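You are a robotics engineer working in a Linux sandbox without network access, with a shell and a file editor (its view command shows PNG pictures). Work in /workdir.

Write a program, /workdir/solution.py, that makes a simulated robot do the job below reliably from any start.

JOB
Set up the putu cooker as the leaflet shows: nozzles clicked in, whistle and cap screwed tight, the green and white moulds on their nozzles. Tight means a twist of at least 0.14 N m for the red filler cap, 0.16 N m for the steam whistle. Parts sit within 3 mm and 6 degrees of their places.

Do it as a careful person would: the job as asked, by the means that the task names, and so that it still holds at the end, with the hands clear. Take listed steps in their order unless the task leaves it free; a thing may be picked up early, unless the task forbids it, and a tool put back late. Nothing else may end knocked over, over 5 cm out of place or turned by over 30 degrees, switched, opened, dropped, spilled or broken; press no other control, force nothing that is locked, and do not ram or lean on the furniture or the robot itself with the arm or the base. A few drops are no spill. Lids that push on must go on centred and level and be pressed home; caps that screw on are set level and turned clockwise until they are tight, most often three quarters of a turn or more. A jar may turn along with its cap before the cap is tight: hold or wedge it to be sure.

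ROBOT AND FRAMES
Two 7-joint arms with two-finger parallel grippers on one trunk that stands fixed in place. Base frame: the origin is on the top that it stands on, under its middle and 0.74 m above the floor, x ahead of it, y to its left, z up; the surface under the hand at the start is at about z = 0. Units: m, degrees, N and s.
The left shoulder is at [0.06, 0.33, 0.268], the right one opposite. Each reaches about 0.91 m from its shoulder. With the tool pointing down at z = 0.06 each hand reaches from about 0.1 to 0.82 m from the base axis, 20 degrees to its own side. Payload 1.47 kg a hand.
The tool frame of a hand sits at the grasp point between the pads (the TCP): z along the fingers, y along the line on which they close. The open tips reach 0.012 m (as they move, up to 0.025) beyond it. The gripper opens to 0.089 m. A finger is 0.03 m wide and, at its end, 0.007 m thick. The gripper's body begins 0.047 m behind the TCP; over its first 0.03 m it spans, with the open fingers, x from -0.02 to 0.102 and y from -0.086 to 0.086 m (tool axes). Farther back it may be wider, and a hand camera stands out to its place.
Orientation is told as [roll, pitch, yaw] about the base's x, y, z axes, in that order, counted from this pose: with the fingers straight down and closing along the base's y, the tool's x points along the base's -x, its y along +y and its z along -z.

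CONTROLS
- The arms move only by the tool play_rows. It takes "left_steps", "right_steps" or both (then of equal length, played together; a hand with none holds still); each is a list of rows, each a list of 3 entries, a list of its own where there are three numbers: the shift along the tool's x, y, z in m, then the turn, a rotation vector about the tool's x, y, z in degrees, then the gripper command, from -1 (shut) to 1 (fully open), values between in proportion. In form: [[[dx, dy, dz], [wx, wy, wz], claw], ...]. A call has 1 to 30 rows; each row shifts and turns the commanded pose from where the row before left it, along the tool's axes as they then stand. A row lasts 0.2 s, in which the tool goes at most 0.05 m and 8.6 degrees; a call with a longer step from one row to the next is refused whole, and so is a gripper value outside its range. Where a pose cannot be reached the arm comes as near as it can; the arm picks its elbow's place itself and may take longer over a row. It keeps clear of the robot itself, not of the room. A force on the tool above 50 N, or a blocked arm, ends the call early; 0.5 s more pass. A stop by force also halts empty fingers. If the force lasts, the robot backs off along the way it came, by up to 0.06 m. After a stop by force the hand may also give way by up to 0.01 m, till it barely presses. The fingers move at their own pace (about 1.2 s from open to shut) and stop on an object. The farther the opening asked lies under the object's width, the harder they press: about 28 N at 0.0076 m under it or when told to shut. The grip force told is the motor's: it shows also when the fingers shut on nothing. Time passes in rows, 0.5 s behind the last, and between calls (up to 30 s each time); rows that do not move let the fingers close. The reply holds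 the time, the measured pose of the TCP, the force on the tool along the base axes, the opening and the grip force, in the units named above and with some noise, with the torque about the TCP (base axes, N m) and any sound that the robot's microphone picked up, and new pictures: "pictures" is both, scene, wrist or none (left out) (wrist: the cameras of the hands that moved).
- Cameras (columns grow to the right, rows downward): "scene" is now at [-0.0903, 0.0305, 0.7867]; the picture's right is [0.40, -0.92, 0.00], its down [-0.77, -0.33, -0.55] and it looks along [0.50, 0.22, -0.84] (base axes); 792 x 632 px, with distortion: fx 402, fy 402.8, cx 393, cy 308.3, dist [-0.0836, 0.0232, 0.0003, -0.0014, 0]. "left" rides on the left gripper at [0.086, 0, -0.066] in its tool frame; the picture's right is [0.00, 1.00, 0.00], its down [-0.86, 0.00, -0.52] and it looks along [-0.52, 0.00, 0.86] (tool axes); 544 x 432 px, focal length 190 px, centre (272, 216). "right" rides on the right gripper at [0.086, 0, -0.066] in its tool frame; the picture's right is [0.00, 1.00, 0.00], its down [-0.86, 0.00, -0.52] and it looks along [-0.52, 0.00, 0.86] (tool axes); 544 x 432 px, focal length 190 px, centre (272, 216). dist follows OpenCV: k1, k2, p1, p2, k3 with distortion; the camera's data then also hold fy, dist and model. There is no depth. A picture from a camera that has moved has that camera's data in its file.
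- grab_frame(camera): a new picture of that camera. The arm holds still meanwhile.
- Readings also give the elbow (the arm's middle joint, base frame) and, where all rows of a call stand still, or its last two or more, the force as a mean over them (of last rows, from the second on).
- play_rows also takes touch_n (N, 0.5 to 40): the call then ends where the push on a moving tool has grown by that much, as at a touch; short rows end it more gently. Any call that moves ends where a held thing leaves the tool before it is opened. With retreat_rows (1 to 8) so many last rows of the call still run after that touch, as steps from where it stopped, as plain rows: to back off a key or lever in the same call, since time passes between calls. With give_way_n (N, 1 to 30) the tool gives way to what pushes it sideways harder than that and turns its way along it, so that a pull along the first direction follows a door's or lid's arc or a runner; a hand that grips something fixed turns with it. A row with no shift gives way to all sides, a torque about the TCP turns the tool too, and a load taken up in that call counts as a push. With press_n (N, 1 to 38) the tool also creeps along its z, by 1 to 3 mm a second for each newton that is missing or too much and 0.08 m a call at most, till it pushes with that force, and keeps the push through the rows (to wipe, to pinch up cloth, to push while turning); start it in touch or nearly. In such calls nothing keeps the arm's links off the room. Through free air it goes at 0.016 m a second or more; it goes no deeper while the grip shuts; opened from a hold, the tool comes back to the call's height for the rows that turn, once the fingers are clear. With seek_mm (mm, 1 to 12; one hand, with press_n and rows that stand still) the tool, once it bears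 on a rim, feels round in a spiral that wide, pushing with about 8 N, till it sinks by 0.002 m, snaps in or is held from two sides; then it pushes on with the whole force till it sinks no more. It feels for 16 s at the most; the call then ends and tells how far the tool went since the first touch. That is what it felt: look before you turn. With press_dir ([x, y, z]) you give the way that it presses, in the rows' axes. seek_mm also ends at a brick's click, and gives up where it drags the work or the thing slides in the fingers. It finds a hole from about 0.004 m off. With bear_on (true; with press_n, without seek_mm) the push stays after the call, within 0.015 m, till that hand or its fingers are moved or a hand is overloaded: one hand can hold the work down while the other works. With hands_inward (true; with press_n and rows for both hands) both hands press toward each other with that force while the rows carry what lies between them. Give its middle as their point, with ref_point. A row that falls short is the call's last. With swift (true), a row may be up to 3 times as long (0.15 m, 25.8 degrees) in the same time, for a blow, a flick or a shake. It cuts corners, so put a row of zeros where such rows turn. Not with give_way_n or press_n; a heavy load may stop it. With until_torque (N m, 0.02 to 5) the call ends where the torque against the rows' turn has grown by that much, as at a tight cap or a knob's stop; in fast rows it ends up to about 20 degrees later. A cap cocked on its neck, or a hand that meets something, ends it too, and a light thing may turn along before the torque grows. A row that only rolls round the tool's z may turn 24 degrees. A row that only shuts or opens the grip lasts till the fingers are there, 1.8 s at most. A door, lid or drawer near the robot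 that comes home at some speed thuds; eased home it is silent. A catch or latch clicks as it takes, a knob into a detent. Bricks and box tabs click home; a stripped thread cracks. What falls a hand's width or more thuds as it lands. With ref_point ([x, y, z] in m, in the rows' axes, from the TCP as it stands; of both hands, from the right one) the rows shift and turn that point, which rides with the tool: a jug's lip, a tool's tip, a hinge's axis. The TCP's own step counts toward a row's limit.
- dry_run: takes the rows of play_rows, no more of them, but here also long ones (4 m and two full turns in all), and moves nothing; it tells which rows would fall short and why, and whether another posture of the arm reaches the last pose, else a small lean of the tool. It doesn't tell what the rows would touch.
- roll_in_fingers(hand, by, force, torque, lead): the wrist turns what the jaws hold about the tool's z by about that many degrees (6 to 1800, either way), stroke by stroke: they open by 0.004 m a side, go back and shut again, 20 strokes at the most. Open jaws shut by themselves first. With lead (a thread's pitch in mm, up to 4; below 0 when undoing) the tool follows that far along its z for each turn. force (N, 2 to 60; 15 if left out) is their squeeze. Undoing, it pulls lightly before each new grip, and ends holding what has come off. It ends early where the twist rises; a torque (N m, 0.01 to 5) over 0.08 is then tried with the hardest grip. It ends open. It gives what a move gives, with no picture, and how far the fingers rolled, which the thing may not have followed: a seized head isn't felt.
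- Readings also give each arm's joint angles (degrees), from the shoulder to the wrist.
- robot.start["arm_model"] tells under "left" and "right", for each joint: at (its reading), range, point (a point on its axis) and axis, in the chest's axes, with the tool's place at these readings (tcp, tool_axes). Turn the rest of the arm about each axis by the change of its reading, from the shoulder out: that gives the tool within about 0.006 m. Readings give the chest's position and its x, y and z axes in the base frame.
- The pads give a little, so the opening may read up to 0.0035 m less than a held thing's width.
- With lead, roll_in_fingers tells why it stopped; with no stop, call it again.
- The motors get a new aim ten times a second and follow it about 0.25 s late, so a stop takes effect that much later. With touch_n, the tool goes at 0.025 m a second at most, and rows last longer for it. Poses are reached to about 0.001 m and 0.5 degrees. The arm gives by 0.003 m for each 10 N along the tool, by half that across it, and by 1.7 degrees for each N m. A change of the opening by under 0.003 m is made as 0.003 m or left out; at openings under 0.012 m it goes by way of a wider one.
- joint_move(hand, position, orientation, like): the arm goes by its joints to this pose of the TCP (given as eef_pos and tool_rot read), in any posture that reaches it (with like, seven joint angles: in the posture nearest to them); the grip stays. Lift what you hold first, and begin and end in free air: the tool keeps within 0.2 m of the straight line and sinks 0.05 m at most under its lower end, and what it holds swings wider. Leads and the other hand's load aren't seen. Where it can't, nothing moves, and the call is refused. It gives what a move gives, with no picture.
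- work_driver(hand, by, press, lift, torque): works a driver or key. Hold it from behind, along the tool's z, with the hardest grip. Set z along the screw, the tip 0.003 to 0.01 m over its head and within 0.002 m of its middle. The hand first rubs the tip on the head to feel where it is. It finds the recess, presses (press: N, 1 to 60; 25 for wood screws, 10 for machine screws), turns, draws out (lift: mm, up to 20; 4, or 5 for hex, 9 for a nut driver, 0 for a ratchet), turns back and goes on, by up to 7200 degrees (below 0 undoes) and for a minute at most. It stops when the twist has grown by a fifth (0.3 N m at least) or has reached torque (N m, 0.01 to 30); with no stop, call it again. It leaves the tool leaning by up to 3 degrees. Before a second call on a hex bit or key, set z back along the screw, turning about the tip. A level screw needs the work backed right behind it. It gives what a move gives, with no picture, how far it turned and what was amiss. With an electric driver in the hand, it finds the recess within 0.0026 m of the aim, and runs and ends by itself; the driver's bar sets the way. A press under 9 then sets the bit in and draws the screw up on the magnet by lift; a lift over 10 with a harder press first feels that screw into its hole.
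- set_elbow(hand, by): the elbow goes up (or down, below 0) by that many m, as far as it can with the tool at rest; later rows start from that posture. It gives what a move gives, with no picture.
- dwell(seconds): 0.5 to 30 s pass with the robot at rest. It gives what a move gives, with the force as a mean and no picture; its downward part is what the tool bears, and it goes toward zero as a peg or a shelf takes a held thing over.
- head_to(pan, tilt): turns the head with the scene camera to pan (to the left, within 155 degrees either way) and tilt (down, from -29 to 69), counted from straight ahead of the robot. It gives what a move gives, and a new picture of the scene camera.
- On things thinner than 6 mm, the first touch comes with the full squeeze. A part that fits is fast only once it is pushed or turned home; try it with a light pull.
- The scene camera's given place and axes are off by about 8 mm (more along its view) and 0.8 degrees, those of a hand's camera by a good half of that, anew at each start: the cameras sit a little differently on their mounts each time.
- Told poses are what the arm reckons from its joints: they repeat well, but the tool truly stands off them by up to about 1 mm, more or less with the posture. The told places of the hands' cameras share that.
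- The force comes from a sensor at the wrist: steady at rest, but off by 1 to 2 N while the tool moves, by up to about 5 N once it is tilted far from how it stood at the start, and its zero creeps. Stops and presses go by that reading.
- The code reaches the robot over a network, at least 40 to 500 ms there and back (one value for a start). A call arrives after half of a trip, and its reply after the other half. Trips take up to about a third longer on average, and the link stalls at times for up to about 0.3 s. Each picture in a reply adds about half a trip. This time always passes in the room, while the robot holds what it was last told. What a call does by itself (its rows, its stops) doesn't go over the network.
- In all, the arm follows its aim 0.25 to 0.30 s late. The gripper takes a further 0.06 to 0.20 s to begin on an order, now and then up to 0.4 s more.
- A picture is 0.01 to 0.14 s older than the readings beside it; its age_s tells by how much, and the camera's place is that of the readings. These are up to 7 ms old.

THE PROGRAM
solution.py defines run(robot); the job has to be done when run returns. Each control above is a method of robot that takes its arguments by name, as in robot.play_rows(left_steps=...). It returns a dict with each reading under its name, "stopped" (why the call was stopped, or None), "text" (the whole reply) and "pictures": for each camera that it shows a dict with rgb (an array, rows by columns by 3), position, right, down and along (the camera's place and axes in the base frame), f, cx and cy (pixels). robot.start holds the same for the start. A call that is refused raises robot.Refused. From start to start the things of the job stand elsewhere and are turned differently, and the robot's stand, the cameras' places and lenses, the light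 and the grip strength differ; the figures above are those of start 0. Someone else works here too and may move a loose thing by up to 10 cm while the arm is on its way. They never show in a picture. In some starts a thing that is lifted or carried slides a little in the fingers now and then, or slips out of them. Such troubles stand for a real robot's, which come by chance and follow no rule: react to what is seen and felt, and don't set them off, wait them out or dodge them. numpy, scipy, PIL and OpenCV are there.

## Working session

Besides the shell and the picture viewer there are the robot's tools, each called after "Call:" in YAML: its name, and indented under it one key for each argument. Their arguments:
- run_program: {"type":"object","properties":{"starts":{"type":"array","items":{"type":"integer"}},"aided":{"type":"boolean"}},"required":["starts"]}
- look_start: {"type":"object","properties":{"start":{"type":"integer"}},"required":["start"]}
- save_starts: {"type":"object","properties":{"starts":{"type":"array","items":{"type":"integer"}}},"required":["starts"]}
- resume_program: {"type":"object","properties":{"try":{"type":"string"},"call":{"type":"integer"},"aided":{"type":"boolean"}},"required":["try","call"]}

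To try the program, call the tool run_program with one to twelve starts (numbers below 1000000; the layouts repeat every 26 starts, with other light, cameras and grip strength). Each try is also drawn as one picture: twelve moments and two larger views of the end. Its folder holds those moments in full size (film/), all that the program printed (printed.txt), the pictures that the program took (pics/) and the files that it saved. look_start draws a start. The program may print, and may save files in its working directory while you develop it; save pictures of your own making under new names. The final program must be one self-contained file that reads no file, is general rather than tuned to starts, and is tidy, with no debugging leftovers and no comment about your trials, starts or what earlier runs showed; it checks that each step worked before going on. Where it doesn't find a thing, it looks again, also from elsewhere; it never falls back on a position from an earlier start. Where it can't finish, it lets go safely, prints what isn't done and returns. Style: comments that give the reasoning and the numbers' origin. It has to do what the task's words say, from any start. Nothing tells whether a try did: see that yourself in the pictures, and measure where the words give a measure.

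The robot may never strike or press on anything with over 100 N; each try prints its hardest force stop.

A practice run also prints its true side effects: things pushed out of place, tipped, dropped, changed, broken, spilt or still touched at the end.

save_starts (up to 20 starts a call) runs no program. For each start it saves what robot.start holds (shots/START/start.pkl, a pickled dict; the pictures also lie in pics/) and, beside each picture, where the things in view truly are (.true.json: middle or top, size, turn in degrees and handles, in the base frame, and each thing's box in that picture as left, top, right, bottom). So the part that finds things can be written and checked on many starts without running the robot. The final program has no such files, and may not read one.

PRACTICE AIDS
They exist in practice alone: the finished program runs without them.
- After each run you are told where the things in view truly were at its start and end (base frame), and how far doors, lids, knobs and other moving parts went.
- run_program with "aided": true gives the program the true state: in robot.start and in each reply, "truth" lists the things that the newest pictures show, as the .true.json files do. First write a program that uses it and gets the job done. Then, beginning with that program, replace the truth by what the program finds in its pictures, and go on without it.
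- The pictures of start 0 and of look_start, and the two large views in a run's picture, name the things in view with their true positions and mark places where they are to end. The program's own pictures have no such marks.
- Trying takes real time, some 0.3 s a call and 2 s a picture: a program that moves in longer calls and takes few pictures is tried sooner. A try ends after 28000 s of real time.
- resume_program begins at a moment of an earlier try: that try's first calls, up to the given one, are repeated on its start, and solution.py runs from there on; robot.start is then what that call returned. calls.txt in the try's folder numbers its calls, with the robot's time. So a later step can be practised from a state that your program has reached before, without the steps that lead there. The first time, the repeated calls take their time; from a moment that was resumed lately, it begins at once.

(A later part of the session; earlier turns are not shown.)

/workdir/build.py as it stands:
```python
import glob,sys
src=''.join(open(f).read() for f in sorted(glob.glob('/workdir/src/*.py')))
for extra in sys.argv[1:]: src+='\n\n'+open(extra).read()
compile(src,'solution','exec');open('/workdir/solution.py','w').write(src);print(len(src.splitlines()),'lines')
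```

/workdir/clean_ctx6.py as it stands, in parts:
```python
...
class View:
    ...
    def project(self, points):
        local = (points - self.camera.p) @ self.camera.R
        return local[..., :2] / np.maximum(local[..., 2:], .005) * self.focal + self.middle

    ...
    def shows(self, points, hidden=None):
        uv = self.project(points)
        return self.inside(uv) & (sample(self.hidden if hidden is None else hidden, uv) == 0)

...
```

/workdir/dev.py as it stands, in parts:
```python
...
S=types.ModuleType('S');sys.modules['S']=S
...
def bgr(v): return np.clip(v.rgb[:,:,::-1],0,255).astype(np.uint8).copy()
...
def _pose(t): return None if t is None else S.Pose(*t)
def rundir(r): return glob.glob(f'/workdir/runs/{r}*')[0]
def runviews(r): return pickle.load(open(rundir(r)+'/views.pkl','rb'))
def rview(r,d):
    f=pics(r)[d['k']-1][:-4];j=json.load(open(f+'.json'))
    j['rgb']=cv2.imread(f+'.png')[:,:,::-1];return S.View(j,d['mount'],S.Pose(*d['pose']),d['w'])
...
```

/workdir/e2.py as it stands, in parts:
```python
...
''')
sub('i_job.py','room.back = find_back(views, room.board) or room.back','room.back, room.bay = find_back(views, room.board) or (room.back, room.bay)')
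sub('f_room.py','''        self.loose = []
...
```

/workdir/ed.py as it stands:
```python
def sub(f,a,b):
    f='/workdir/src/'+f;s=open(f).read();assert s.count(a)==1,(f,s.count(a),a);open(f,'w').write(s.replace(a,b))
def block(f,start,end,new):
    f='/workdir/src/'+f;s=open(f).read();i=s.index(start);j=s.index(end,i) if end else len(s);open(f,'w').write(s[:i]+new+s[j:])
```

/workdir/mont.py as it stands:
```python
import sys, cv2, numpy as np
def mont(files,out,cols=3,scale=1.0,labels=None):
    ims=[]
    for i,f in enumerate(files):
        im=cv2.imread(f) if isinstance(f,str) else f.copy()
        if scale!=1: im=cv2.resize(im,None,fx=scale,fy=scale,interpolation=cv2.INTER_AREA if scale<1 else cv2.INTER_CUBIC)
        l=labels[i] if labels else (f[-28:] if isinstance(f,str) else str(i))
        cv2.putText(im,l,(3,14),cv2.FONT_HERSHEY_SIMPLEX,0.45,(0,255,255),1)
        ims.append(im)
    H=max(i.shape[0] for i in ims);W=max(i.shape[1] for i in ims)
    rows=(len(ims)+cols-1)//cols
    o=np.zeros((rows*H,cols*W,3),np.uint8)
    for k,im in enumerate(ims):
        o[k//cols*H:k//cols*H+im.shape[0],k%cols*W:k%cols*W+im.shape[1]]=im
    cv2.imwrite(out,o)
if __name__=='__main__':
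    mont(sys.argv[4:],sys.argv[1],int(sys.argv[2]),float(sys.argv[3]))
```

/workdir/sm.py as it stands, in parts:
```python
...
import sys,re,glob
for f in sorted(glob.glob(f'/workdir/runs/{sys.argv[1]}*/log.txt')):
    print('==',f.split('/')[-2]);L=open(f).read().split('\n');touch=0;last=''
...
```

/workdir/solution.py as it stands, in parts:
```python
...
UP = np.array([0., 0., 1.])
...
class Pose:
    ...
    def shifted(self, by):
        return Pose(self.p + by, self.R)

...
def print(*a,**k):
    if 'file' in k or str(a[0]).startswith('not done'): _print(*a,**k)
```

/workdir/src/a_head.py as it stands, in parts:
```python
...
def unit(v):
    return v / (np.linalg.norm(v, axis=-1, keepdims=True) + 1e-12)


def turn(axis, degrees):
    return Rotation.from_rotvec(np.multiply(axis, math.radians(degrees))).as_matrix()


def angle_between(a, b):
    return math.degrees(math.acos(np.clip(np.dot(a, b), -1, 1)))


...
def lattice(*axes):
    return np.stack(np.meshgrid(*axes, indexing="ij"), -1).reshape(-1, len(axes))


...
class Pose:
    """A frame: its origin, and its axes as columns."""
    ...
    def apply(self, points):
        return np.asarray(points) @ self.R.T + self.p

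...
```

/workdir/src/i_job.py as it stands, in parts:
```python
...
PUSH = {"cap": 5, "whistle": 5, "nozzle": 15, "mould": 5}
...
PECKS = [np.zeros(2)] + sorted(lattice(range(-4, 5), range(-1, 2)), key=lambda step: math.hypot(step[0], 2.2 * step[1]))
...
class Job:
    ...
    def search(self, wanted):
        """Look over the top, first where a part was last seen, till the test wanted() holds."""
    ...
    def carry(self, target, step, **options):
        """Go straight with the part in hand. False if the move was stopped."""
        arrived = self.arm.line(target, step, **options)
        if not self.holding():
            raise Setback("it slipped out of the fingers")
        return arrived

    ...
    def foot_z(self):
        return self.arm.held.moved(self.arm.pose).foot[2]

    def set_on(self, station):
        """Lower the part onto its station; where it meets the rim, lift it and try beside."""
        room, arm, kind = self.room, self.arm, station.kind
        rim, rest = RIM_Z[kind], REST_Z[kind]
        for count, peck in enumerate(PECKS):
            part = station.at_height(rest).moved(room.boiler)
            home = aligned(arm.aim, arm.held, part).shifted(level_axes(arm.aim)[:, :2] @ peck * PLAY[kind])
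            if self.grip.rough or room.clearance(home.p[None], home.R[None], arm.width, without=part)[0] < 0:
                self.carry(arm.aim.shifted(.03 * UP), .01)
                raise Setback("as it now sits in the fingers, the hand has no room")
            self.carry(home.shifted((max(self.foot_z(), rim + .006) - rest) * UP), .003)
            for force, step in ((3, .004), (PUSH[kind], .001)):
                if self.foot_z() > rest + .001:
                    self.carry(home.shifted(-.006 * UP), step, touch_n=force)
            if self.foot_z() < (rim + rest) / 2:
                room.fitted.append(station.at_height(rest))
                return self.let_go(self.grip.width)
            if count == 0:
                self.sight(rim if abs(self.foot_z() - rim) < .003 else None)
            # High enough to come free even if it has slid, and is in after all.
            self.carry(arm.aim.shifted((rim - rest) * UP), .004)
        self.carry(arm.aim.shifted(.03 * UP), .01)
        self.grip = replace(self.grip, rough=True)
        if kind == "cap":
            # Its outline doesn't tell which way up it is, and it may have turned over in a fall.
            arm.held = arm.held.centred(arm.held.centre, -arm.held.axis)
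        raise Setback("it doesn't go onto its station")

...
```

Call:
run_program:
  starts: [26,29,30,32,34,36,40,41]
  aided: true

```text
start 26: the program ran to its end; ended at 1258 s after 595 calls; force stops 0; side effects: none; picture: runs/033_start26/film.png
truly, at the start (base frame, m): putu boiler middle [0.381, 0.149, 0.052], turned 88.0 degrees; bamboo mould of green dough middle [0.38, -0.069, 0.042], turned -86.0 degrees; bamboo mould of white dough middle [0.46, -0.064, 0.042], turned -86.0 degrees; bamboo mould of white dough middle [0.465, -0.143, 0.042], turned -86.0 degrees; bamboo mould of green dough middle [0.386, -0.149, 0.042], turned -86.0 degrees; steam nozzle middle [0.405, 0.366, 0.029], turned 83.0 degrees; steam nozzle middle [0.473, 0.493, 0.029], turned 93.0 degrees; steam nozzle middle [0.212, 0.463, 0.029], turned 90.0 degrees; steam nozzle middle [0.319, 0.544, 0.029], turned 48.0 degrees; red filler cap middle [0.305, 0.46, 0.019], turned -83.0 degrees; steam whistle middle [0.195, 0.531, 0.021], turned 69.0 degrees; packed snack box middle [0.651, 0.4, 0.229], turned -90.0 degrees; packed snack box middle [0.654, 0.596, 0.174], turned -87.0 degrees; nozzle board middle [0.328, 0.47, 0.012], turned -95.0 degrees; packed snack box middle [0.661, 0.398, 0.174], turned -92.0 degrees; packed snack box middle [0.659, 0.785, 0.229], turned -87.0 degrees
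truly, at the end (base frame, m): putu boiler middle [0.38, 0.149, 0.052], turned 88.0 degrees; bamboo mould of green dough middle [0.34, 0.15, 0.14], turned -27.0 degrees; bamboo mould of white dough middle [0.339, 0.078, 0.14], turned 108.0 degrees; bamboo mould of white dough middle [0.421, 0.148, 0.14], turned -131.0 degrees; bamboo mould of green dough middle [0.419, 0.076, 0.14], turned -131.0 degrees; steam nozzle middle [0.338, 0.078, 0.106], turned 143.0 degrees; steam nozzle middle [0.34, 0.15, 0.106], turned -118.0 degrees; steam nozzle middle [0.418, 0.076, 0.106], turned 59.0 degrees; steam nozzle middle [0.42, 0.148, 0.106], turned -120.0 degrees; red filler cap middle [0.424, 0.22, 0.094], turned -126.0 degrees; steam whistle middle [0.337, 0.223, 0.121], turned -142.0 degrees; red checked towel middle [0.101, -0.531, 0.023], its own corners [[0.197, -0.478, 0.01], [0.129, -0.556, 0.001], [0.009, -0.62, 0.001], [0.134, -0.478, 0.02]], 20% lying open

start 29: the program ran to its end; ended at 1432 s after 617 calls; force stops 0; side effects: none; picture: runs/033_start29/film.png
truly, at the start (base frame, m): putu boiler middle [0.377, 0.14, 0.052], turned -93.0 degrees; bamboo mould of green dough middle [0.378, -0.105, 0.042], turned -81.0 degrees; bamboo mould of white dough middle [0.457, -0.092, 0.042], turned -81.0 degrees; bamboo mould of white dough middle [0.469, -0.171, 0.042], turned -81.0 degrees; bamboo mould of green dough middle [0.39, -0.184, 0.042], turned -81.0 degrees; steam nozzle middle [0.189, 0.526, 0.019], turned 124.0 degrees; steam nozzle middle [0.303, 0.399, 0.027], turned -11.0 degrees; steam nozzle middle [0.41, 0.438, 0.029], turned -96.0 degrees; steam nozzle middle [0.287, 0.536, 0.029], turned -61.0 degrees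; red filler cap middle [0.458, 0.312, 0.019], turned 170.0 degrees; steam whistle middle [0.487, 0.361, 0.017], turned -46.0 degrees; leaflet middle [0.648, 0.014, 0.133], turned -91.0 degrees; mould tray middle [0.424, -0.138, 0.007], turned -81.0 degrees; packed snack box middle [0.651, 0.4, 0.229], turned -90.0 degrees; nozzle board middle [0.338, 0.418, 0.012], turned -90.0 degrees; packed snack box middle [0.661, 0.398, 0.174], turned -92.0 degrees
truly, at the end (base frame, m): putu boiler middle [0.377, 0.14, 0.052], turned -93.0 degrees; bamboo mould of green dough middle [0.418, 0.137, 0.14], turned 144.0 degrees; bamboo mould of white dough middle [0.422, 0.209, 0.14], turned 9.0 degrees; bamboo mould of white dough middle [0.338, 0.143, 0.14], turned 55.0 degrees; bamboo mould of green dough middle [0.342, 0.214, 0.14], turned 55.0 degrees; steam nozzle middle [0.337, 0.142, 0.106], turned -103.0 degrees; steam nozzle middle [0.421, 0.21, 0.106], turned -87.0 degrees; steam nozzle middle [0.417, 0.138, 0.106], turned -142.0 degrees; steam nozzle middle [0.341, 0.214, 0.106], turned -151.0 degrees; red filler cap middle [0.331, 0.07, 0.094], turned -38.0 degrees; steam whistle middle [0.418, 0.066, 0.121], turned -55.0 degrees; red checked towel middle [0.101, -0.532, 0.023], its own corners [[0.197, -0.478, 0.01], [0.129, -0.556, 0.001], [0.009, -0.62, 0.001], [0.134, -0.478, 0.02]], 20% lying open

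start 30: the program ran to its end; ended at 1494 s after 665 calls; force stops 0; side effects: none; picture: runs/033_start30/film.png
truly, at the start (base frame, m): putu boiler middle [0.378, 0.131, 0.052], turned -93.0 degrees; bamboo mould of green dough middle [0.405, -0.084, 0.042], turned -92.0 degrees; bamboo mould of white dough middle [0.485, -0.086, 0.042], turned -92.0 degrees; bamboo mould of white dough middle [0.482, -0.166, 0.042], turned -92.0 degrees; bamboo mould of green dough middle [0.402, -0.164, 0.042], turned -92.0 degrees; steam nozzle middle [0.449, 0.524, 0.029], turned -126.0 degrees; steam nozzle middle [0.427, 0.41, 0.029], turned 98.0 degrees; steam nozzle middle [0.458, 0.332, 0.029], turned 123.0 degrees; steam nozzle middle [0.197, 0.62, 0.016], turned -76.0 degrees; red filler cap middle [0.326, 0.308, 0.019], turned 83.0 degrees; steam whistle middle [0.18, 0.387, 0.016], turned -156.0 degrees; packed snack box middle [0.651, 0.4, 0.229], turned -90.0 degrees; packed snack box middle [0.655, 0.596, 0.174], turned -87.0 degrees; nozzle board middle [0.335, 0.425, 0.012], turned -90.0 degrees; packed snack box middle [0.661, 0.398, 0.174], turned -92.0 degrees; leaflet middle [0.648, 0.023, 0.133], turned -90.0 degrees
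truly, at the end (base frame, m): putu boiler middle [0.378, 0.131, 0.052], turned -93.0 degrees; bamboo mould of green dough middle [0.418, 0.129, 0.14], turned 150.0 degrees; bamboo mould of white dough middle [0.422, 0.201, 0.14], turned -2.0 degrees; bamboo mould of white dough middle [0.338, 0.134, 0.14], turned 44.0 degrees; bamboo mould of green dough middle [0.342, 0.204, 0.14], turned 39.0 degrees; steam nozzle middle [0.341, 0.205, 0.106], turned -66.0 degrees; steam nozzle middle [0.418, 0.129, 0.106], turned 54.0 degrees; steam nozzle middle [0.421, 0.201, 0.106], turned 168.0 degrees; steam nozzle middle [0.338, 0.133, 0.106], turned 45.0 degrees; red filler cap middle [0.332, 0.061, 0.094], turned -140.0 degrees; steam whistle middle [0.419, 0.057, 0.121], turned -158.0 degrees; red checked towel middle [0.101, -0.532, 0.023], its own corners [[0.197, -0.478, 0.01], [0.129, -0.556, 0.001], [0.009, -0.62, 0.001], [0.134, -0.478, 0.02]], 20% lying open

start 32: the program ran to its end; ended at 1235 s after 583 calls; force stops 0; side effects: none; picture: runs/033_start32/film.png
truly, at the start (base frame, m): putu boiler middle [0.345, 0.131, 0.052], turned -88.0 degrees; bamboo mould of green dough middle [0.381, -0.092, 0.042], turned -80.0 degrees; bamboo mould of white dough middle [0.459, -0.078, 0.042], turned -80.0 degrees; bamboo mould of white dough middle [0.474, -0.157, 0.042], turned -80.0 degrees; bamboo mould of green dough middle [0.395, -0.171, 0.042], turned -80.0 degrees; steam nozzle middle [0.389, 0.544, 0.029], turned -131.0 degrees; steam nozzle middle [0.32, 0.315, 0.029], turned 125.0 degrees; steam nozzle middle [0.288, 0.446, 0.029], turned 158.0 degrees; steam nozzle middle [0.45, 0.408, 0.029], turned 65.0 degrees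; red filler cap middle [0.422, 0.338, 0.019], turned -111.0 degrees; steam whistle middle [0.464, 0.479, 0.021], turned 111.0 degrees; packed snack box middle [0.651, 0.4, 0.229], turned -90.0 degrees; packed snack box middle [0.661, 0.398, 0.174], turned -92.0 degrees; nozzle board middle [0.335, 0.425, 0.012], turned -90.0 degrees; packed snack box middle [0.655, 0.596, 0.174], turned -87.0 degrees; leaflet middle [0.65, -0.02, 0.133], turned -91.0 degrees
truly, at the end (base frame, m): putu boiler middle [0.345, 0.131, 0.052], turned -88.0 degrees; bamboo mould of green dough middle [0.385, 0.133, 0.14], turned -125.0 degrees; bamboo mould of white dough middle [0.382, 0.205, 0.14], turned 10.0 degrees; bamboo mould of white dough middle [0.305, 0.13, 0.14], turned 145.0 degrees; bamboo mould of green dough middle [0.302, 0.202, 0.14], turned 56.0 degrees; steam nozzle middle [0.305, 0.13, 0.106], turned -163.0 degrees; steam nozzle middle [0.385, 0.133, 0.106], turned 111.0 degrees; steam nozzle middle [0.302, 0.202, 0.106], turned -79.0 degrees; steam nozzle middle [0.382, 0.205, 0.106], turned 126.0 degrees; red filler cap middle [0.305, 0.058, 0.094], turned 24.0 degrees; steam whistle middle [0.392, 0.061, 0.121], turned -54.0 degrees; red checked towel middle [0.101, -0.532, 0.023], its own corners [[0.197, -0.478, 0.01], [0.129, -0.556, 0.001], [0.009, -0.62, 0.001], [0.134, -0.478, 0.02]], 20% lying open

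start 34: the program ran to its end; ended at 1243 s after 557 calls; force stops 0; side effects: none; picture: runs/033_start34/film.png
truly, at the start (base frame, m): putu boiler middle [0.239, 0.479, 0.052], turned -88.0 degrees; bamboo mould of green dough middle [0.217, 0.259, 0.042], turned -88.0 degrees; bamboo mould of white dough middle [0.297, 0.262, 0.042], turned -88.0 degrees; bamboo mould of white dough middle [0.3, 0.182, 0.042], turned -88.0 degrees; bamboo mould of green dough middle [0.22, 0.179, 0.042], turned -88.0 degrees; steam nozzle middle [0.342, 0.861, 0.019], turned -147.0 degrees; steam nozzle middle [0.035, 0.743, 0.019], turned -78.0 degrees; steam nozzle middle [0.09, 0.914, 0.019], turned -93.0 degrees; steam nozzle middle [0.179, 0.785, 0.027], turned -142.0 degrees; red filler cap middle [0.128, 0.655, 0.019], turned 106.0 degrees; steam whistle middle [0.231, 0.694, 0.021], turned 7.0 degrees; banana leaf bundle middle [0.505, -0.11, 0.164], turned -91.0 degrees; banana leaf bundle middle [0.505, -0.11, 0.012], turned -89.0 degrees; nozzle board middle [0.185, 0.775, 0.012], turned -90.0 degrees; leaflet middle [0.484, 0.315, 0.133], turned -95.0 degrees
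truly, at the end (base frame, m): putu boiler middle [0.24, 0.479, 0.052], turned -87.0 degrees; bamboo mould of green dough middle [0.279, 0.48, 0.14], turned -178.0 degrees; bamboo mould of white dough middle [0.277, 0.553, 0.14], turned -74.0 degrees; bamboo mould of white dough middle [0.199, 0.477, 0.14], turned 137.0 degrees; bamboo mould of green dough middle [0.196, 0.549, 0.14], turned 47.0 degrees; steam nozzle middle [0.197, 0.549, 0.106], turned -27.0 degrees; steam nozzle middle [0.2, 0.477, 0.106], turned 87.0 degrees; steam nozzle middle [0.276, 0.552, 0.106], turned -19.0 degrees; red filler cap middle [0.201, 0.405, 0.094], turned -43.0 degrees; steam whistle middle [0.288, 0.409, 0.121], turned -69.0 degrees; nozzle board middle [0.185, 0.775, 0.012], turned -90.0 degrees

start 36: the program ran to its end; ended at 1293 s after 634 calls; force stops 0; side effects: none; picture: runs/033_start36/film.png
truly, at the start (base frame, m): putu boiler middle [0.331, 0.001, 0.052], turned 177.0 degrees; bamboo mould of green dough middle [0.369, -0.238, 0.042], turned -103.0 degrees; bamboo mould of white dough middle [0.447, -0.256, 0.042], turned -103.0 degrees; bamboo mould of white dough middle [0.429, -0.334, 0.042], turned -103.0 degrees; bamboo mould of green dough middle [0.351, -0.315, 0.042], turned -103.0 degrees; steam nozzle middle [0.449, 0.383, 0.029], turned 150.0 degrees; steam nozzle middle [0.357, 0.195, 0.029], turned -168.0 degrees; steam nozzle middle [0.358, 0.38, 0.029], turned -111.0 degrees; steam nozzle middle [0.427, 0.241, 0.029], turned 40.0 degrees; red filler cap middle [0.209, 0.233, 0.019], turned -166.0 degrees; steam whistle middle [0.209, 0.352, 0.021], turned -68.0 degrees; packed snack box middle [0.651, 0.25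, 0.229], turned -90.0 degrees; leaflet middle [0.641, -0.133, 0.133], turned -93.0 degrees; packed snack box middle [0.661, 0.248, 0.174], turned -92.0 degrees; nozzle board middle [0.345, 0.276, 0.012], turned -88.0 degrees; mould tray middle [0.399, -0.286, 0.007], turned -103.0 degrees
truly, at the end (base frame, m): putu boiler middle [0.331, 0.0, 0.052], turned 177.0 degrees; bamboo mould of green dough middle [0.329, -0.039, 0.14], turned 61.0 degrees; bamboo mould of white dough middle [0.401, -0.044, 0.14], turned -164.0 degrees; bamboo mould of white dough middle [0.334, 0.041, 0.14], turned -65.0 degrees; bamboo mould of green dough middle [0.406, 0.037, 0.14], turned -89.0 degrees; steam nozzle middle [0.333, 0.04, 0.106], turned -44.0 degrees; steam nozzle middle [0.401, -0.044, 0.106], turned 27.0 degrees; steam nozzle middle [0.405, 0.036, 0.106], turned -170.0 degrees; steam nozzle middle [0.329, -0.04, 0.106], turned -79.0 degrees; red filler cap middle [0.262, 0.046, 0.094], turned 32.0 degrees; steam whistle middle [0.257, -0.04, 0.121], turned 157.0 degrees; red checked towel middle [0.101, -0.682, 0.023], its own corners [[0.197, -0.628, 0.01], [0.129, -0.706, 0.001], [0.009, -0.77, 0.001], [0.134, -0.628, 0.02]], 20% lying open

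start 40: the program ran to its end; ended at 1307 s after 557 calls; force stops 0; side effects: none; picture: runs/033_start40/film.png
truly, at the start (base frame, m): putu boiler middle [0.375, 0.105, 0.052], turned -169.0 degrees; bamboo mould of green dough middle [0.382, -0.077, 0.042], turned -89.0 degrees; bamboo mould of white dough middle [0.462, -0.076, 0.042], turned -89.0 degrees; bamboo mould of white dough middle [0.464, -0.156, 0.042], turned -89.0 degrees; bamboo mould of green dough middle [0.384, -0.157, 0.042], turned -89.0 degrees; steam nozzle middle [0.305, 0.311, 0.019], turned 68.0 degrees; steam nozzle middle [0.281, 0.4, 0.029], turned 30.0 degrees; steam nozzle middle [0.179, 0.44, 0.019], turned 48.0 degrees; steam nozzle middle [0.462, 0.541, 0.029], turned -97.0 degrees; red filler cap middle [0.467, 0.39, 0.019], turned 57.0 degrees; steam whistle middle [0.239, 0.556, 0.021], turned 76.0 degrees; leaflet middle [0.655, 0.024, 0.133], turned -90.0 degrees; mould tray middle [0.423, -0.117, 0.007], turned -89.0 degrees; packed snack box middle [0.651, 0.4, 0.229], turned -90.0 degrees
truly, at the end (base frame, m): putu boiler middle [0.374, 0.106, 0.052], turned -170.0 degrees; bamboo mould of green dough middle [0.382, 0.066, 0.14], turned 76.0 degrees; bamboo mould of white dough middle [0.452, 0.079, 0.14], turned -149.0 degrees; bamboo mould of white dough middle [0.368, 0.145, 0.14], turned 16.0 degrees; bamboo mould of green dough middle [0.439, 0.157, 0.14], turned -29.0 degrees; steam nozzle middle [0.452, 0.079, 0.106], turned 36.0 degrees; steam nozzle middle [0.382, 0.066, 0.106], turned -90.0 degrees; steam nozzle middle [0.438, 0.158, 0.106], turned 15.0 degrees; steam nozzle middle [0.367, 0.145, 0.106], turned 7.0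 degrees; red filler cap middle [0.296, 0.134, 0.094], turned 42.0 degrees; steam whistle middle [0.312, 0.049, 0.121], turned -134.0 degrees; red checked towel middle [0.101, -0.531, 0.023], its own corners [[0.197, -0.478, 0.01], [0.129, -0.556, 0.001], [0.009, -0.62, 0.001], [0.134, -0.478, 0.02]], 20% lying open

start 41: the program ran to its end; ended at 1273 s after 594 calls; force stops 0; side effects: none; picture: runs/033_start41/film.png
truly, at the start (base frame, m): putu boiler middle [0.363, 0.132, 0.052], turned -160.0 degrees; bamboo mould of green dough middle [0.394, -0.088, 0.042], turned -92.0 degrees; bamboo mould of white dough middle [0.474, -0.091, 0.042], turned -92.0 degrees; bamboo mould of white dough middle [0.471, -0.171, 0.042], turned -92.0 degrees; bamboo mould of green dough middle [0.391, -0.168, 0.042], turned -92.0 degrees; steam nozzle middle [0.389, 0.492, 0.029], turned -135.0 degrees; steam nozzle middle [0.325, 0.304, 0.029], turned 137.0 degrees; steam nozzle middle [0.183, 0.421, 0.019], turned 11.0 degrees; steam nozzle middle [0.49, 0.309, 0.019], turned 152.0 degrees; red filler cap middle [0.478, 0.425, 0.019], turned -50.0 degrees; steam whistle middle [0.43, 0.364, 0.021], turned 6.0 degrees; leaflet middle [0.646, -0.028, 0.133], turned -92.0 degrees; packed snack box middle [0.651, 0.4, 0.229], turned -90.0 degrees; nozzle board middle [0.341, 0.423, 0.012], turned -92.0 degrees; packed snack box middle [0.661, 0.398, 0.174], turned -92.0 degrees; mould tray middle [0.433, -0.129, 0.007], turned -92.0 degrees
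truly, at the end (base frame, m): putu boiler middle [0.363, 0.132, 0.052], turned -160.0 degrees; bamboo mould of green dough middle [0.377, 0.095, 0.14], turned 73.0 degrees; bamboo mould of white dough middle [0.444, 0.12, 0.14], turned -107.0 degrees; bamboo mould of white dough middle [0.35, 0.171, 0.14], turned 58.0 degrees; bamboo mould of green dough middle [0.417, 0.195, 0.14], turned -32.0 degrees; steam nozzle middle [0.349, 0.17, 0.106], turned -31.0 degrees; steam nozzle middle [0.444, 0.119, 0.106], turned 123.0 degrees; steam nozzle middle [0.417, 0.194, 0.106], turned -34.0 degrees; steam nozzle middle [0.376, 0.095, 0.106], turned 47.0 degrees; red filler cap middle [0.281, 0.147, 0.094], turned -65.0 degrees; steam whistle middle [0.31, 0.065, 0.121], turned -114.0 degrees; red checked towel middle [0.101, -0.531, 0.023], its own corners [[0.197, -0.478, 0.01], [0.129, -0.556, 0.001], [0.009, -0.62, 0.001], [0.134, -0.478, 0.02]], 20% lying open
```

```bash
cd /workdir && python3 sm.py 033 170
```

```text
== 033_start26
[85 p21 229s]  rolled 862 62 [0.4262 0.2195 0.1144] True
[118 p30 295s]  closed  left w 0.0161 pitch 60 cost 0.82 lean 36 [-63.  13.   0. 139.  -6.  64.  -5.]
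[123 p31 302s]  sight () True prior err[0.5 1.6 0.3] tilt 0.2/1 score 0.41 dfoot [0. 0. 0.] dpitch -0.0 err[0.5 1.6 0.3] tilt 0.2/1 B[0.3799 0.1495] 88.13 err[-1.1  0.5]
[163 p34 463s]  rolled 1101 1 [0.3376 0.2224 0.1195] True
[193 p41 528s]  sight () True prior err[ 0.  -0.1  0.4] tilt 0.2/0 score 0.48 dfoot [-0.1  0.1  0.3] dpitch 0.0 err[ 0.1 -0.2  0.1] tilt 0.2/0 B[0.3804 0.1489] 88.81 err[
[211 p44 560s]    STOPPED play_rows stopped in row 2 (left hand): the held thing left the tool; the commanded pose is now the measured one
[345 p70 794s] SETBACK  w 0.0348 nozzle the fingers didn't close on it as they should @ ['pick_up']
[359 p76 816s] found nozzle [0.406  0.5097 0.0267] 123 err[ 1.  -0.3  0.7] tilt 123.0/123
[367 p77 834s]  closed  left w 0.0401 pitch 120 cost 0.79 lean 2 [-22.   6.  -3. 144.  -3.  31. -52.]
[374 p77 850s]  relayed [0.4109 0.4488 0.0298] 50
[388 p80 869s] found nozzle [0.4129 0.4519 0.0274] 35 err[-0.1 -0.1  0.4] tilt 34.8/35
[595 p123 1258s] end cpu 119
== 033_start29
[100 p21 282s]  rolled 901 1 [0.3316 0.0707 0.1138] True
[124 p26 334s] found whistle [0.4869 0.3608 0.0168] 111 err[-0.1 -0.2 -0.2] tilt 110.8/111
[137 p27 365s]  closed  left w 0.0259 pitch -110 cost 0.0 lean 1 [ -8.   9.   4. 141.  -2.  31. 166.]
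[142 p27 377s]  relayed [0.4143 0.3607 0.0201] 95
[160 p31 411s]  closed  left w 0.0247 pitch 100 cost 0.35 lean 4 [ -5.  -5.  -0. 160.   1.  21.  -6.]
[164 p31 423s]  relayed [0.4135 0.3596 0.0219] 95
[183 p35 461s]  closed  left w 0.0156 pitch 70 cost 1.07 lean 26 [-17.   6.  -0. 145.  37.  44.  42.]
[235 p39 649s]  rolled 1061 61 [0.4177 0.0659 0.1187] True
[257 p44 698s] found nozzle [0.303  0.3985 0.0273] 36 err[-0.  -0.5  0.3] tilt 35.5/35
[617 p122 1432s] end cpu 99
== 033_start30
[91 p21 257s]  rolled 901 1 [0.3314 0.0619 0.1141] True
[114 p26 306s] found whistle [0.1803 0.3867 0.0166] 84 err[ 0.3 -0.3  0.6] tilt 83.6/83
[123 p27 328s]  closed ROUGH left w 0.0156 pitch 51 cost 5.83 lean 31 [ 12. -22.  -2. 176. -25.  54.  -3.]
[129 p27 341s]  relayed [0.2334 0.1106 0.0167] 83
[147 p31 374s]    STOPPED play_rows stopped in row 5 (left hand): the held thing left the tool; the commanded pose is now the measured one
[148 p31 376s] SETBACK  w 0.0 whistle it slipped out of the fingers @ ['pick_up', 'carry']
[172 p39 416s]  closed  left w 0.0159 pitch 80 cost 0.85 lean 16 [ 54. -12.   8. 170. -39.  21. -72.]
[220 p43 593s]  rolled 1062 62 [0.4183 0.0561 0.1186] True
[373 p70 903s]  sight () True prior err[ 1.  -0.3 -0.8] tilt 0.3/1 score 0.11 dfoot [-0.  0.  0.] dpitch 0.0 err[ 1.  -0.3 -0.8] tilt 0.3/1 B[0.3772 0.1304] -93.15 err[-0
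[406 p78 969s] found nozzle [0.1972 0.6199 0.0162] 126 err[ 0.2 -0.1  0.2] tilt 125.5/123
[417 p79 997s]  closed  left w 0.0396 pitch -80 cost 0.48 lean 46 [-41.  11.   2. 147. -54.  56. 155.]
[423 p79 1015s]  relayed [0.4137 0.4701 0.0292] 50
[431 p82 1027s] found nozzle [0.4167 0.4666 0.0276] 34 err[-0.3 -0.4  0.6] tilt 34.0/35
[446 p84 1066s]  sight () True prior err[ 1.6 -0.2  2.8] tilt 0.1/1 score 0.39 dfoot [ 0. -0.  0.] dpitch 0.0 err[ 1.6 -0.2  2.8] tilt 0.1/1 B[0.3773 0.1305] -93.17 err[-
[531 p101 1235s]  sight () True prior err[ 0.1 -0.7  2.4] tilt 0.1/0 score 0.99 dfoot [ 0.2 -0.2  3.9] dpitch -0.2 err[-0.1 -0.8 -1.4] tilt 0.3/0 B[0.3776 0.1303] -93.16 
[665 p130 1494s] end cpu 104
== 033_start32
[95 p21 252s]  rolled 861 61 [0.3056 0.0578 0.1138] True
[132 p27 324s]  closed  left w 0.0155 pitch 60 cost 0.82 lean 36 [-42.  20.   6. 128.  45.  51.  42.]
[182 p31 502s]  rolled 1062 62 [0.3922 0.0615 0.1187] True
[268 p49 666s] found nozzle [0.3683 0.3733 0.0278] 34 err[-0.7  0.3  0.8] tilt 34.2/35
[325 p61 774s]  sight () True prior err[ 0.6 -0.1  0.5] tilt 0.1/0 score 0.44 dfoot [-0.4 -0.1 -0.9] dpitch -0.1 err[0.4 0.3 1.3] tilt 0.0/0 B[0.3438 0.1314] -87.93 err[-
[344 p64 811s]    STOPPED play_rows stopped in row 2 (left hand): the held thing left the tool; the commanded pose is now the measured one
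[543 p107 1161s]  sight () True prior err[ 1.1 -0.2 -1.4] tilt 0.0/0 score 0.59 dfoot [-0.1 -0.1 -0.5] dpitch 0.0 err[ 0.9 -0.2 -0.8] tilt 0.0/0 B[0.3447 0.1316] -87.78 e
[583 p117 1235s] end cpu 91
== 033_start34
[57 p18 110s]  sight () True prior err[-0.3 -0.2 -0. ] tilt 0.2/0 score 0.28 dfoot [ 0. -0. -0.] dpitch 0.0 err[-0.3 -0.2 -0. ] tilt 0.2/0 B[0.238  0.4783] -87.18 err[-1.
[74 p20 138s]    REFUSED joint_move it found no way there; nothing moved [ -85.  -41.   33.  152. -157.  -66.  142.] from [ -85.  -35.   33.  128. -157.  -80.  141.]
[98 p21 259s]  rolled 862 62 [0.2    0.4045 0.1139] True
[138 p30 338s]  closed  left w 0.0161 pitch 70 cost 1.07 lean 28 [-67.  27.  -2. 113.   8.  68.   9.]
[189 p34 522s]  rolled 1062 62 [0.287  0.4089 0.1184] True
[212 p39 568s] found nozzle [0.1778 0.7847 0.0275] 35 err[-1.2 -0.3  0.5] tilt 35.2/35
[326 p61 767s]  sight () True prior err[ 0.  -0.7 -0.8] tilt 0.1/1 score 0.13 dfoot [-0.  0.  0.] dpitch -0.0 err[ 0.  -0.7 -0.8] tilt 0.1/1 B[0.2398 0.4786] -86.75 err[-
[553 p112 1243s] end cpu 175
== 033_start36
[89 p21 228s]  rolled 862 62 [0.2615 0.0467 0.1141] True
[120 p29 299s]  PUSHED whistle [0.1691 0.3205 0.0128] -> [0.182  0.3614 0.0128]
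[137 p33 326s]  closed  left w 0.0157 pitch 70 cost 1.07 lean 27 [ -6. -23.  -1. 176.  -8.  53.  -7.]
[143 p34 334s]  sight () True prior err[-5.9  5.5 -1.4] tilt 0.1/35 score 0.06 dfoot [ 0.  0. -0.] dpitch 0.0 err[-5.9  5.5 -1.4] tilt 0.1/35 B[0.3294 0.0012] 176.90 err[
[155 p36 352s] SETBACK  w 0.0269 whistle it doesn't stand on its station @ ['inspect']
[176 p43 383s]  closed  left w 0.0248 pitch 90 cost 1.12 lean 6 [  64.    2.    1.  136.   -2.   37. -165.]
[182 p43 397s]  relayed [ 0.2572 -0.1391  0.0179] 95
[201 p47 426s]  closed  left w 0.016 pitch 70 cost 1.07 lean 26 [ 69.  43.   2.  87. -10.  75. -14.]
[211 p49 439s]  sight (0.1034,) True prior err[-1.   0.2 -0.3] tilt 0.4/1 score 0.94 dfoot [0.7 0.1 0. ] dpitch -0.4 err[-1.   0.1  0.3] tilt 0.8/1 B[0.3294 0.0013] 177.0
[254 p52 605s]  rolled 1101 1 [ 0.2566 -0.0398  0.1181] True
[434 p89 930s]  sight () True prior err[ 0.4 -0.8 -0.3] tilt 0.1/1 score 0.48 dfoot [-0.4  0.1 -0.7] dpitch -0.1 err[ 0.3 -0.4  0.4] tilt 0.2/1 B[0.3308 0.0003] 176.87 er
[531 p111 1103s]  sight () True prior err[-0.   0.2 -2.4] tilt 0.1/0 score 0.59 dfoot [-0.  -0.3 -0.7] dpitch -0.1 err[-0.3  0.4 -1.6] tilt 0.1/0 B[0.3309 0.0003] 176.76 
[634 p135 1293s] end cpu 116
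== 033_start40
[94 p21 265s]  rolled 901 1 [0.2968 0.133  0.1135] True
[119 p27 321s]  closed  left w 0.016 pitch 60 cost 0.82 lean 39 [-57.  18.  -3. 130.  12.  70.   8.]
[125 p28 330s]  sight () True prior err[ 0.9 -0.3  0.9] tilt 0.1/1 score 0.0 dfoot [ 0.  0. -0.] dpitch 0.0 err[ 0.9 -0.3  0.9] tilt 0.1/1 B[0.3743 0.1055] -169.80 err[-0
[166 p31 505s]  rolled 1121 21 [0.3118 0.0488 0.1184] True
[168 p31 520s]  rolled 21 21 [0.312  0.0491 0.119 ] True
[196 p38 569s]  sight () True prior err[ 0.4 -0.4 -0.3] tilt 0.2/0 score 0.45 dfoot [-0.3  0.1 -0.5] dpitch -0.1 err[ 0.7 -0.4  0.2] tilt 0.2/0 B[0.3745 0.1058] -169.88 e
[291 p58 762s]  sight () True prior err[-0.7 -0.8 -0.5] tilt 0.1/1 score 0.46 dfoot [-0. -0. -0.] dpitch 0.0 err[-0.7 -0.8 -0.5] tilt 0.1/1 B[0.3745 0.1058] -169.86 err[ 
[557 p114 1307s] end cpu 89
== 033_start41
[95 p21 249s]  rolled 900 0 [0.2809 0.1471 0.1155] True
[126 p27 312s]  closed  left w 0.0248 pitch 100 cost 0.35 lean 4 [ -4.  -2.  -1. 157.  -0.  22.   4.]
[132 p27 331s]  relayed [ 0.2955 -0.0476  0.0115] 95
[152 p31 361s]  closed  left w 0.0156 pitch 60 cost 0.82 lean 36 [ 66.  39.   0.  96. -14.  78. -17.]
[200 p35 543s]  rolled 1101 1 [0.3105 0.066  0.1175] True
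[202 p35 557s]  rolled 17 17 [0.3103 0.0663 0.1194] True
[594 p117 1273s] end cpu 104
```

```bash
cd /workdir && cat > t39.py <<'E'
from dev import *
import dev
ims=[]
for r in sorted(x.split('/')[-1] for x in glob.glob(f'runs/{sys.argv[1]}*')):
    dev.rundir=lambda r:f'/workdir/runs/{r}'
    V=dev.runviews(r);L=[t for d in V for t in d['truth'] or [] if t['name']=='leaflet'][0]
    c=np.array(L['centre']);R=S.turn(S.UP,L['yaw']+90)@S.turn([0,1,0],36)
    P=c+S.lattice([0],np.linspace(.02,-.21,330),np.linspace(.03,-.165,280)).reshape(330,280,3).transpose(1,0,2)@R.T
    best=None
    for d in V:
        pose=S.Pose(*d['pose']);cam=pose.apply(S.HAND_CAMERA);ray=pose.R@np.array([-.52,0,.86]);t=P[170,200]-cam
        if S.angle_between(S.unit(t),ray)<45:
            s=(S.unit(t)@R[:,0])/np.linalg.norm(t)
            if best is None or s>best[0]:
                v=dev.rview(r,d)
                if v.shows(P[::20,::20].reshape(-1,3)).mean()>.85: best=(s,v)
    v=best[1];uv=v.project(P).astype(np.float32)
    im=cv2.remap(bgr(v),uv[...,0],uv[...,1],cv2.INTER_CUBIC);cv2.putText(im,r[4:],(3,14),0,.5,(0,0,255),1);ims.append(im)
ims+=[0*ims[0]]*(-len(ims)%4)
cv2.imwrite('m.png',np.vstack([np.hstack(ims[k:k+4]) for k in range(0,len(ims),4)]))
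E
python3 t39.py 033
```

```text
(no output)
```

View /workdir/m.png

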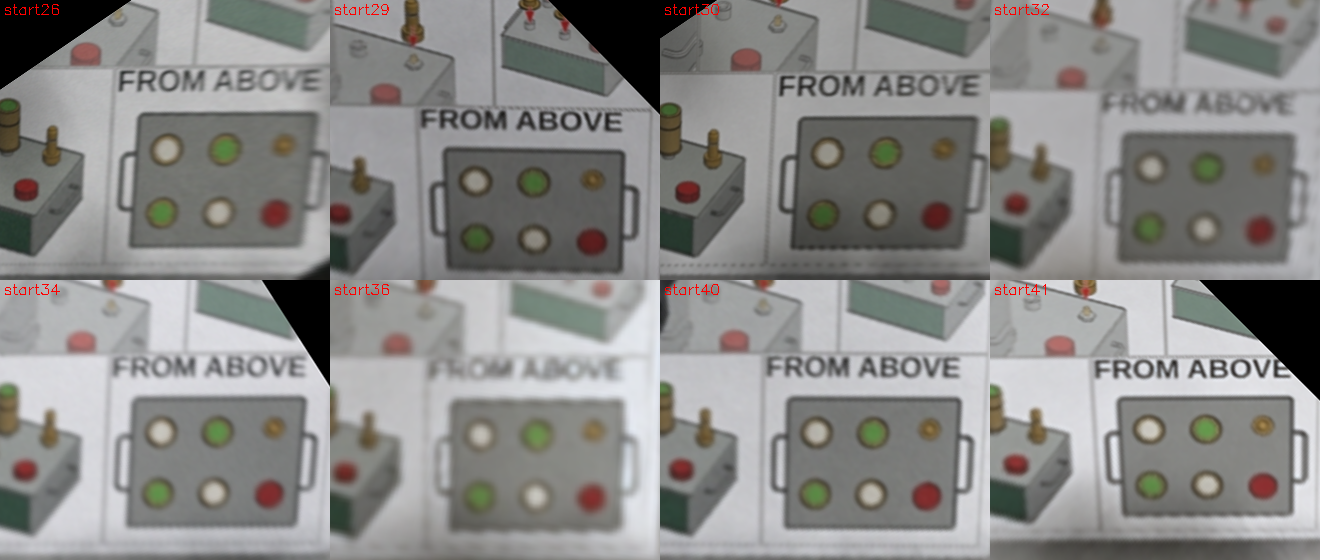

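```bash
cd /workdir && sed -n '/PUSHED/,/relayed/p' runs/033_start36/log.txt | cut -c1-220; cat t31.py; python3 t31.py 033_start36 "[32,33,34,35,36,37]"; grep -h -A3 "sight ()" runs/033*/log.txt | grep "touch" | awk '{print $5,$6,$8}' | sort | awk '{k=$1" "$2" "substr($3,1,5); c[k]++} END{for(k in c) print k,c[k]}' | sort
```

```text
[120 p29 299s]  PUSHED whistle [0.1691 0.3205 0.0128] -> [0.182  0.3614 0.0128]
[129 p32 311s] found whistle [0.1638 0.3655 0.0115] 97 err[-0.2 -0.5  0.5] tilt 96.5/96
[137 p33 326s]  closed  left w 0.0157 pitch 70 cost 1.07 lean 27 [ -6. -23.  -1. 176.  -8.  53.  -7.]
[143 p34 334s]  sight () True prior err[-5.9  5.5 -1.4] tilt 0.1/35 score 0.06 dfoot [ 0.  0. -0.] dpitch 0.0 err[-5.9  5.5 -1.4] tilt 0.1/35 B[0.3294 0.0012] 176.90 err[-1.6  0.2]
[145 p34 338s]   touch 3 True foot 0.089 [-0.2 -0.5 -0.9]
[155 p36 352s] SETBACK  w 0.0269 whistle it doesn't stand on its station @ ['inspect']
[169 p42 370s] found whistle [ 0.2353 -0.0515  0.0969] 96 err[-0.7  0.5  0.9] tilt 96.0/96
[176 p43 383s]  closed  left w 0.0248 pitch 90 cost 1.12 lean 6 [  64.    2.    1.  136.   -2.   37. -165.]
[180 p43 394s]   touch 3 False foot 0.0204 [-0.1  0.2  0.1]
[182 p43 397s]  relayed [ 0.2572 -0.1391  0.0179] 95
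from dev import *
# t31.py RUN k1,k2,... [size zoom]: views with the believed loose parts and the true ones of interest
r=sys.argv[1];V={d['k']:d for d in runviews(r)};ims=[]
for k in eval(sys.argv[2]):
    d=V[k];v=rview(r,d);room=rroom(d);im=bgr(v)
    for p in room.loose+[q.moved(room.boiler) for q in room.fitted]: cv2.drawContours(im,cv2.findContours(v.silhouette(p),0,1)[0],-1,(255,255,0) if p in room.loose else (255,0,0),1)
    cv2.putText(im,f"{k} {d['by'][-4:]}",(5,20),0,.5,(0,0,255),1);ims.append(im)
    if k==eval(sys.argv[2])[-1]: print([(t['name'][-20:],t['centre'],t['tilt']) for t in d['truth'] if 'bamboo' in t['name']],[(p.name,p.centre,round(p.tilt)) for p in room.loose])
while len(ims)%3: ims.append(0*ims[0])
cv2.imwrite('m.png',np.vstack([np.hstack(ims[i:i+3]) for i in range(0,len(ims),3)]))
[('mould of green dough', [0.369, -0.238, 0.042], 0), ('mould of white dough', [0.447, -0.256, 0.042], 0), ('mould of white dough', [0.429, -0.334, 0.042], 0), ('mould of green dough', [0.351, -0.315, 0.042], 0)] [('green mould', array([ 0.3707, -0.2372,  0.0414]), 0), ('green mould', array([ 0.3505, -0.3157,  0.0401]), 0), ('white mould', array([ 0.4473, -0.2551,  0.042 ]), 0), ('white mould', array([ 0.4293, -0.3334,  0.0396]), 0), ('nozzle', array([0.3567, 0.1947, 0.0287]), 0), ('nozzle', array([0.4263, 0.2417, 0.0281]), 0), ('nozzle', array([0.4478, 0.3833, 0.0288]), 0), ('nozzle', array([0.3568, 0.3799, 0.0294]), 0), ('whistle', array([ 0.2565, -0.04  ,  0.1249]), 0)]
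15 False 0.091 2
15 False 0.092 5
15 False 0.095 1
15 True 0.091 4
15 True 0.092 18
15 True 0.093 2
3 False 0.092 4
3 False 0.093 5
3 False 0.094 2
3 False 0.095 8
3 False 0.096 12
3 False 0.097 11
3 False 0.098 4
3 False 0.101 1
3 False 0.102 8
3 False 0.103 24
3 False 0.104 1
3 True 0.089 1
5 False 0.094 1
5 False 0.096 1
5 False 0.103 1
5 False 0.104 1
```

View /workdir/m.png

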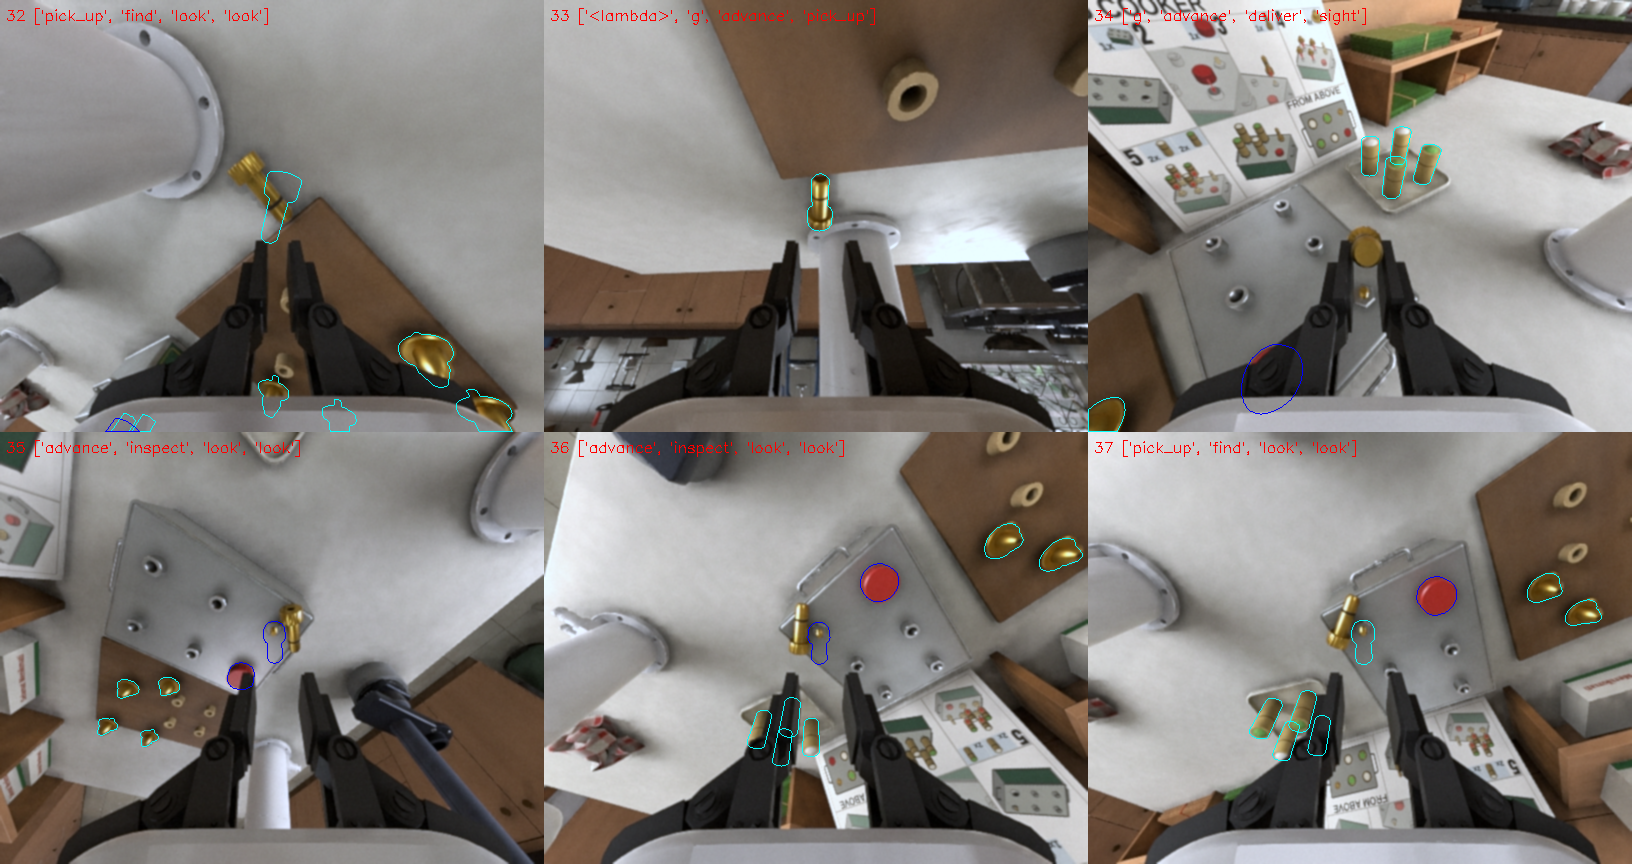

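```bash
cd /workdir && python3 - <<'E'
from ed import *
sub('i_job.py','''            for force, step in ((3, .004), (PUSH[kind], .001)):
                if self.foot_z() > rest + .001:
                    self.carry(home.shifted(-.006 * UP), step, touch_n=force)
''','''            if self.carry(home.shifted(-.006 * UP), .004, touch_n=3):
                break       # it has met nothing, so it must have turned in the fingers
            if self.foot_z() > rest + .001:
                self.carry(home.shifted(-.006 * UP), .001, touch_n=PUSH[kind])
''')
sub('i_job.py','''        self.carry(arm.aim.shifted(.03 * UP), .01)
        self.grip = replace(self.grip, rough=True)
        if kind == "cap":
''','''        self.carry(arm.aim.shifted(.03 * UP), .01)
        self.grip = replace(self.grip, rough=True)
        if kind == "cap" and count == len(PECKS) - 1:
''')
E
cat > lint.py <<'E'
import ast,re,collections
src=open('solution.py').read();t=ast.parse(src)
names=collections.Counter(re.findall(r'[A-Za-z_]\w*',re.sub(r'(?s)""".*?"""|#[^\n]*','',src)))
defs=set()
for n in ast.walk(t):
    if isinstance(n,(ast.FunctionDef,ast.ClassDef)): defs.add(n.name)
    if isinstance(n,ast.Name) and isinstance(n.ctx,ast.Store): defs.add(n.id)
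    if isinstance(n,ast.Attribute) and isinstance(n.ctx,ast.Store): defs.add(n.attr)
    if isinstance(n,ast.alias): defs.add(n.asname or n.name)
print('once',[d for d in defs if names[d]<2])
for f in ast.walk(t):
    if isinstance(f,ast.FunctionDef):
        loads={n.id for n in ast.walk(f) if isinstance(n,ast.Name) and isinstance(n.ctx,ast.Load)}
        st={n.id for n in ast.walk(f) if isinstance(n,ast.Name) and isinstance(n.ctx,ast.Store)}|{a.arg for a in f.args.args}
        u=st-loads-{'_','self'}
        if u: print(f.name,u)
print('long',[i+1 for i,l in enumerate(src.split('\n')) if len(l)>120])
print([l for l in src.split('\n') if re.search(r'(?i)\b(start \d|trial|layout|run \d|earlier run|debug|dry run|TODO)',l)])
E
python3 build.py && python3 lint.py
```

```text
2164 lines
once ['__matmul__', 'on_level', 'run']
fitting_options {'cost'}
long [772, 1149, 1291, 1620]
["        # By dry runs, the robot itself keeps the middle of a finger up to 0.082 from a column's axis."]
```

```bash
cd /workdir && for n in 772 1149 1291 1620; do sed -n "${n}p" solution.py; done; python3 - <<'E'
import glob,json,collections
c=collections.Counter()
for f in glob.glob('/workdir/shots/*/pics/000_*.json')+glob.glob('/workdir/runs/03*/pics/00[0-9]_*.json'):
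    if '.true' in f: continue
    j=json.load(open(f));c[(f.split('_')[-1][:-5],'dist' in j,round(j['f'],-1),j.get('cx')==272)]+=1
print(c)
E
```

```text
        self.tool = chest @ Pose(np.array(model["tcp"]), Rotation.from_matrix(np.transpose(model["tool_axes"])).as_matrix())
    ends = sorted(product(exits(room, arm, arm.joints), exits(room, arm, joints)), key=lambda two: two[0][0] + two[1][0])
            white = ramp(sample(view.grey, uv) / np.median(view.grey), .6, .9) * (1 - sample(view.brass, uv)) * (1 - green)
        R, shifts = tools[rows.astype(int)], np.column_stack([side, offsets[rows.astype(int)], depth - tip_depth(width)])
Counter({('left', False, 190.0, True): 47, ('right', False, 190.0, True): 32, ('scene', True, 440.0, False): 4, ('scene', True, 340.0, False): 4, ('scene', True, 450.0, False): 3, ('scene', True, 350.0, False): 3, ('scene', True, 430.0, False): 3, ('scene', True, 400.0, False): 3, ('scene', True, 420.0, False): 3, ('scene', True, 390.0, False): 2, ('scene', True, 330.0, False): 2, ('scene', True, 370.0, False): 2, ('scene', True, 380.0, False): 2, ('scene', True, 410.0, False): 1})
```

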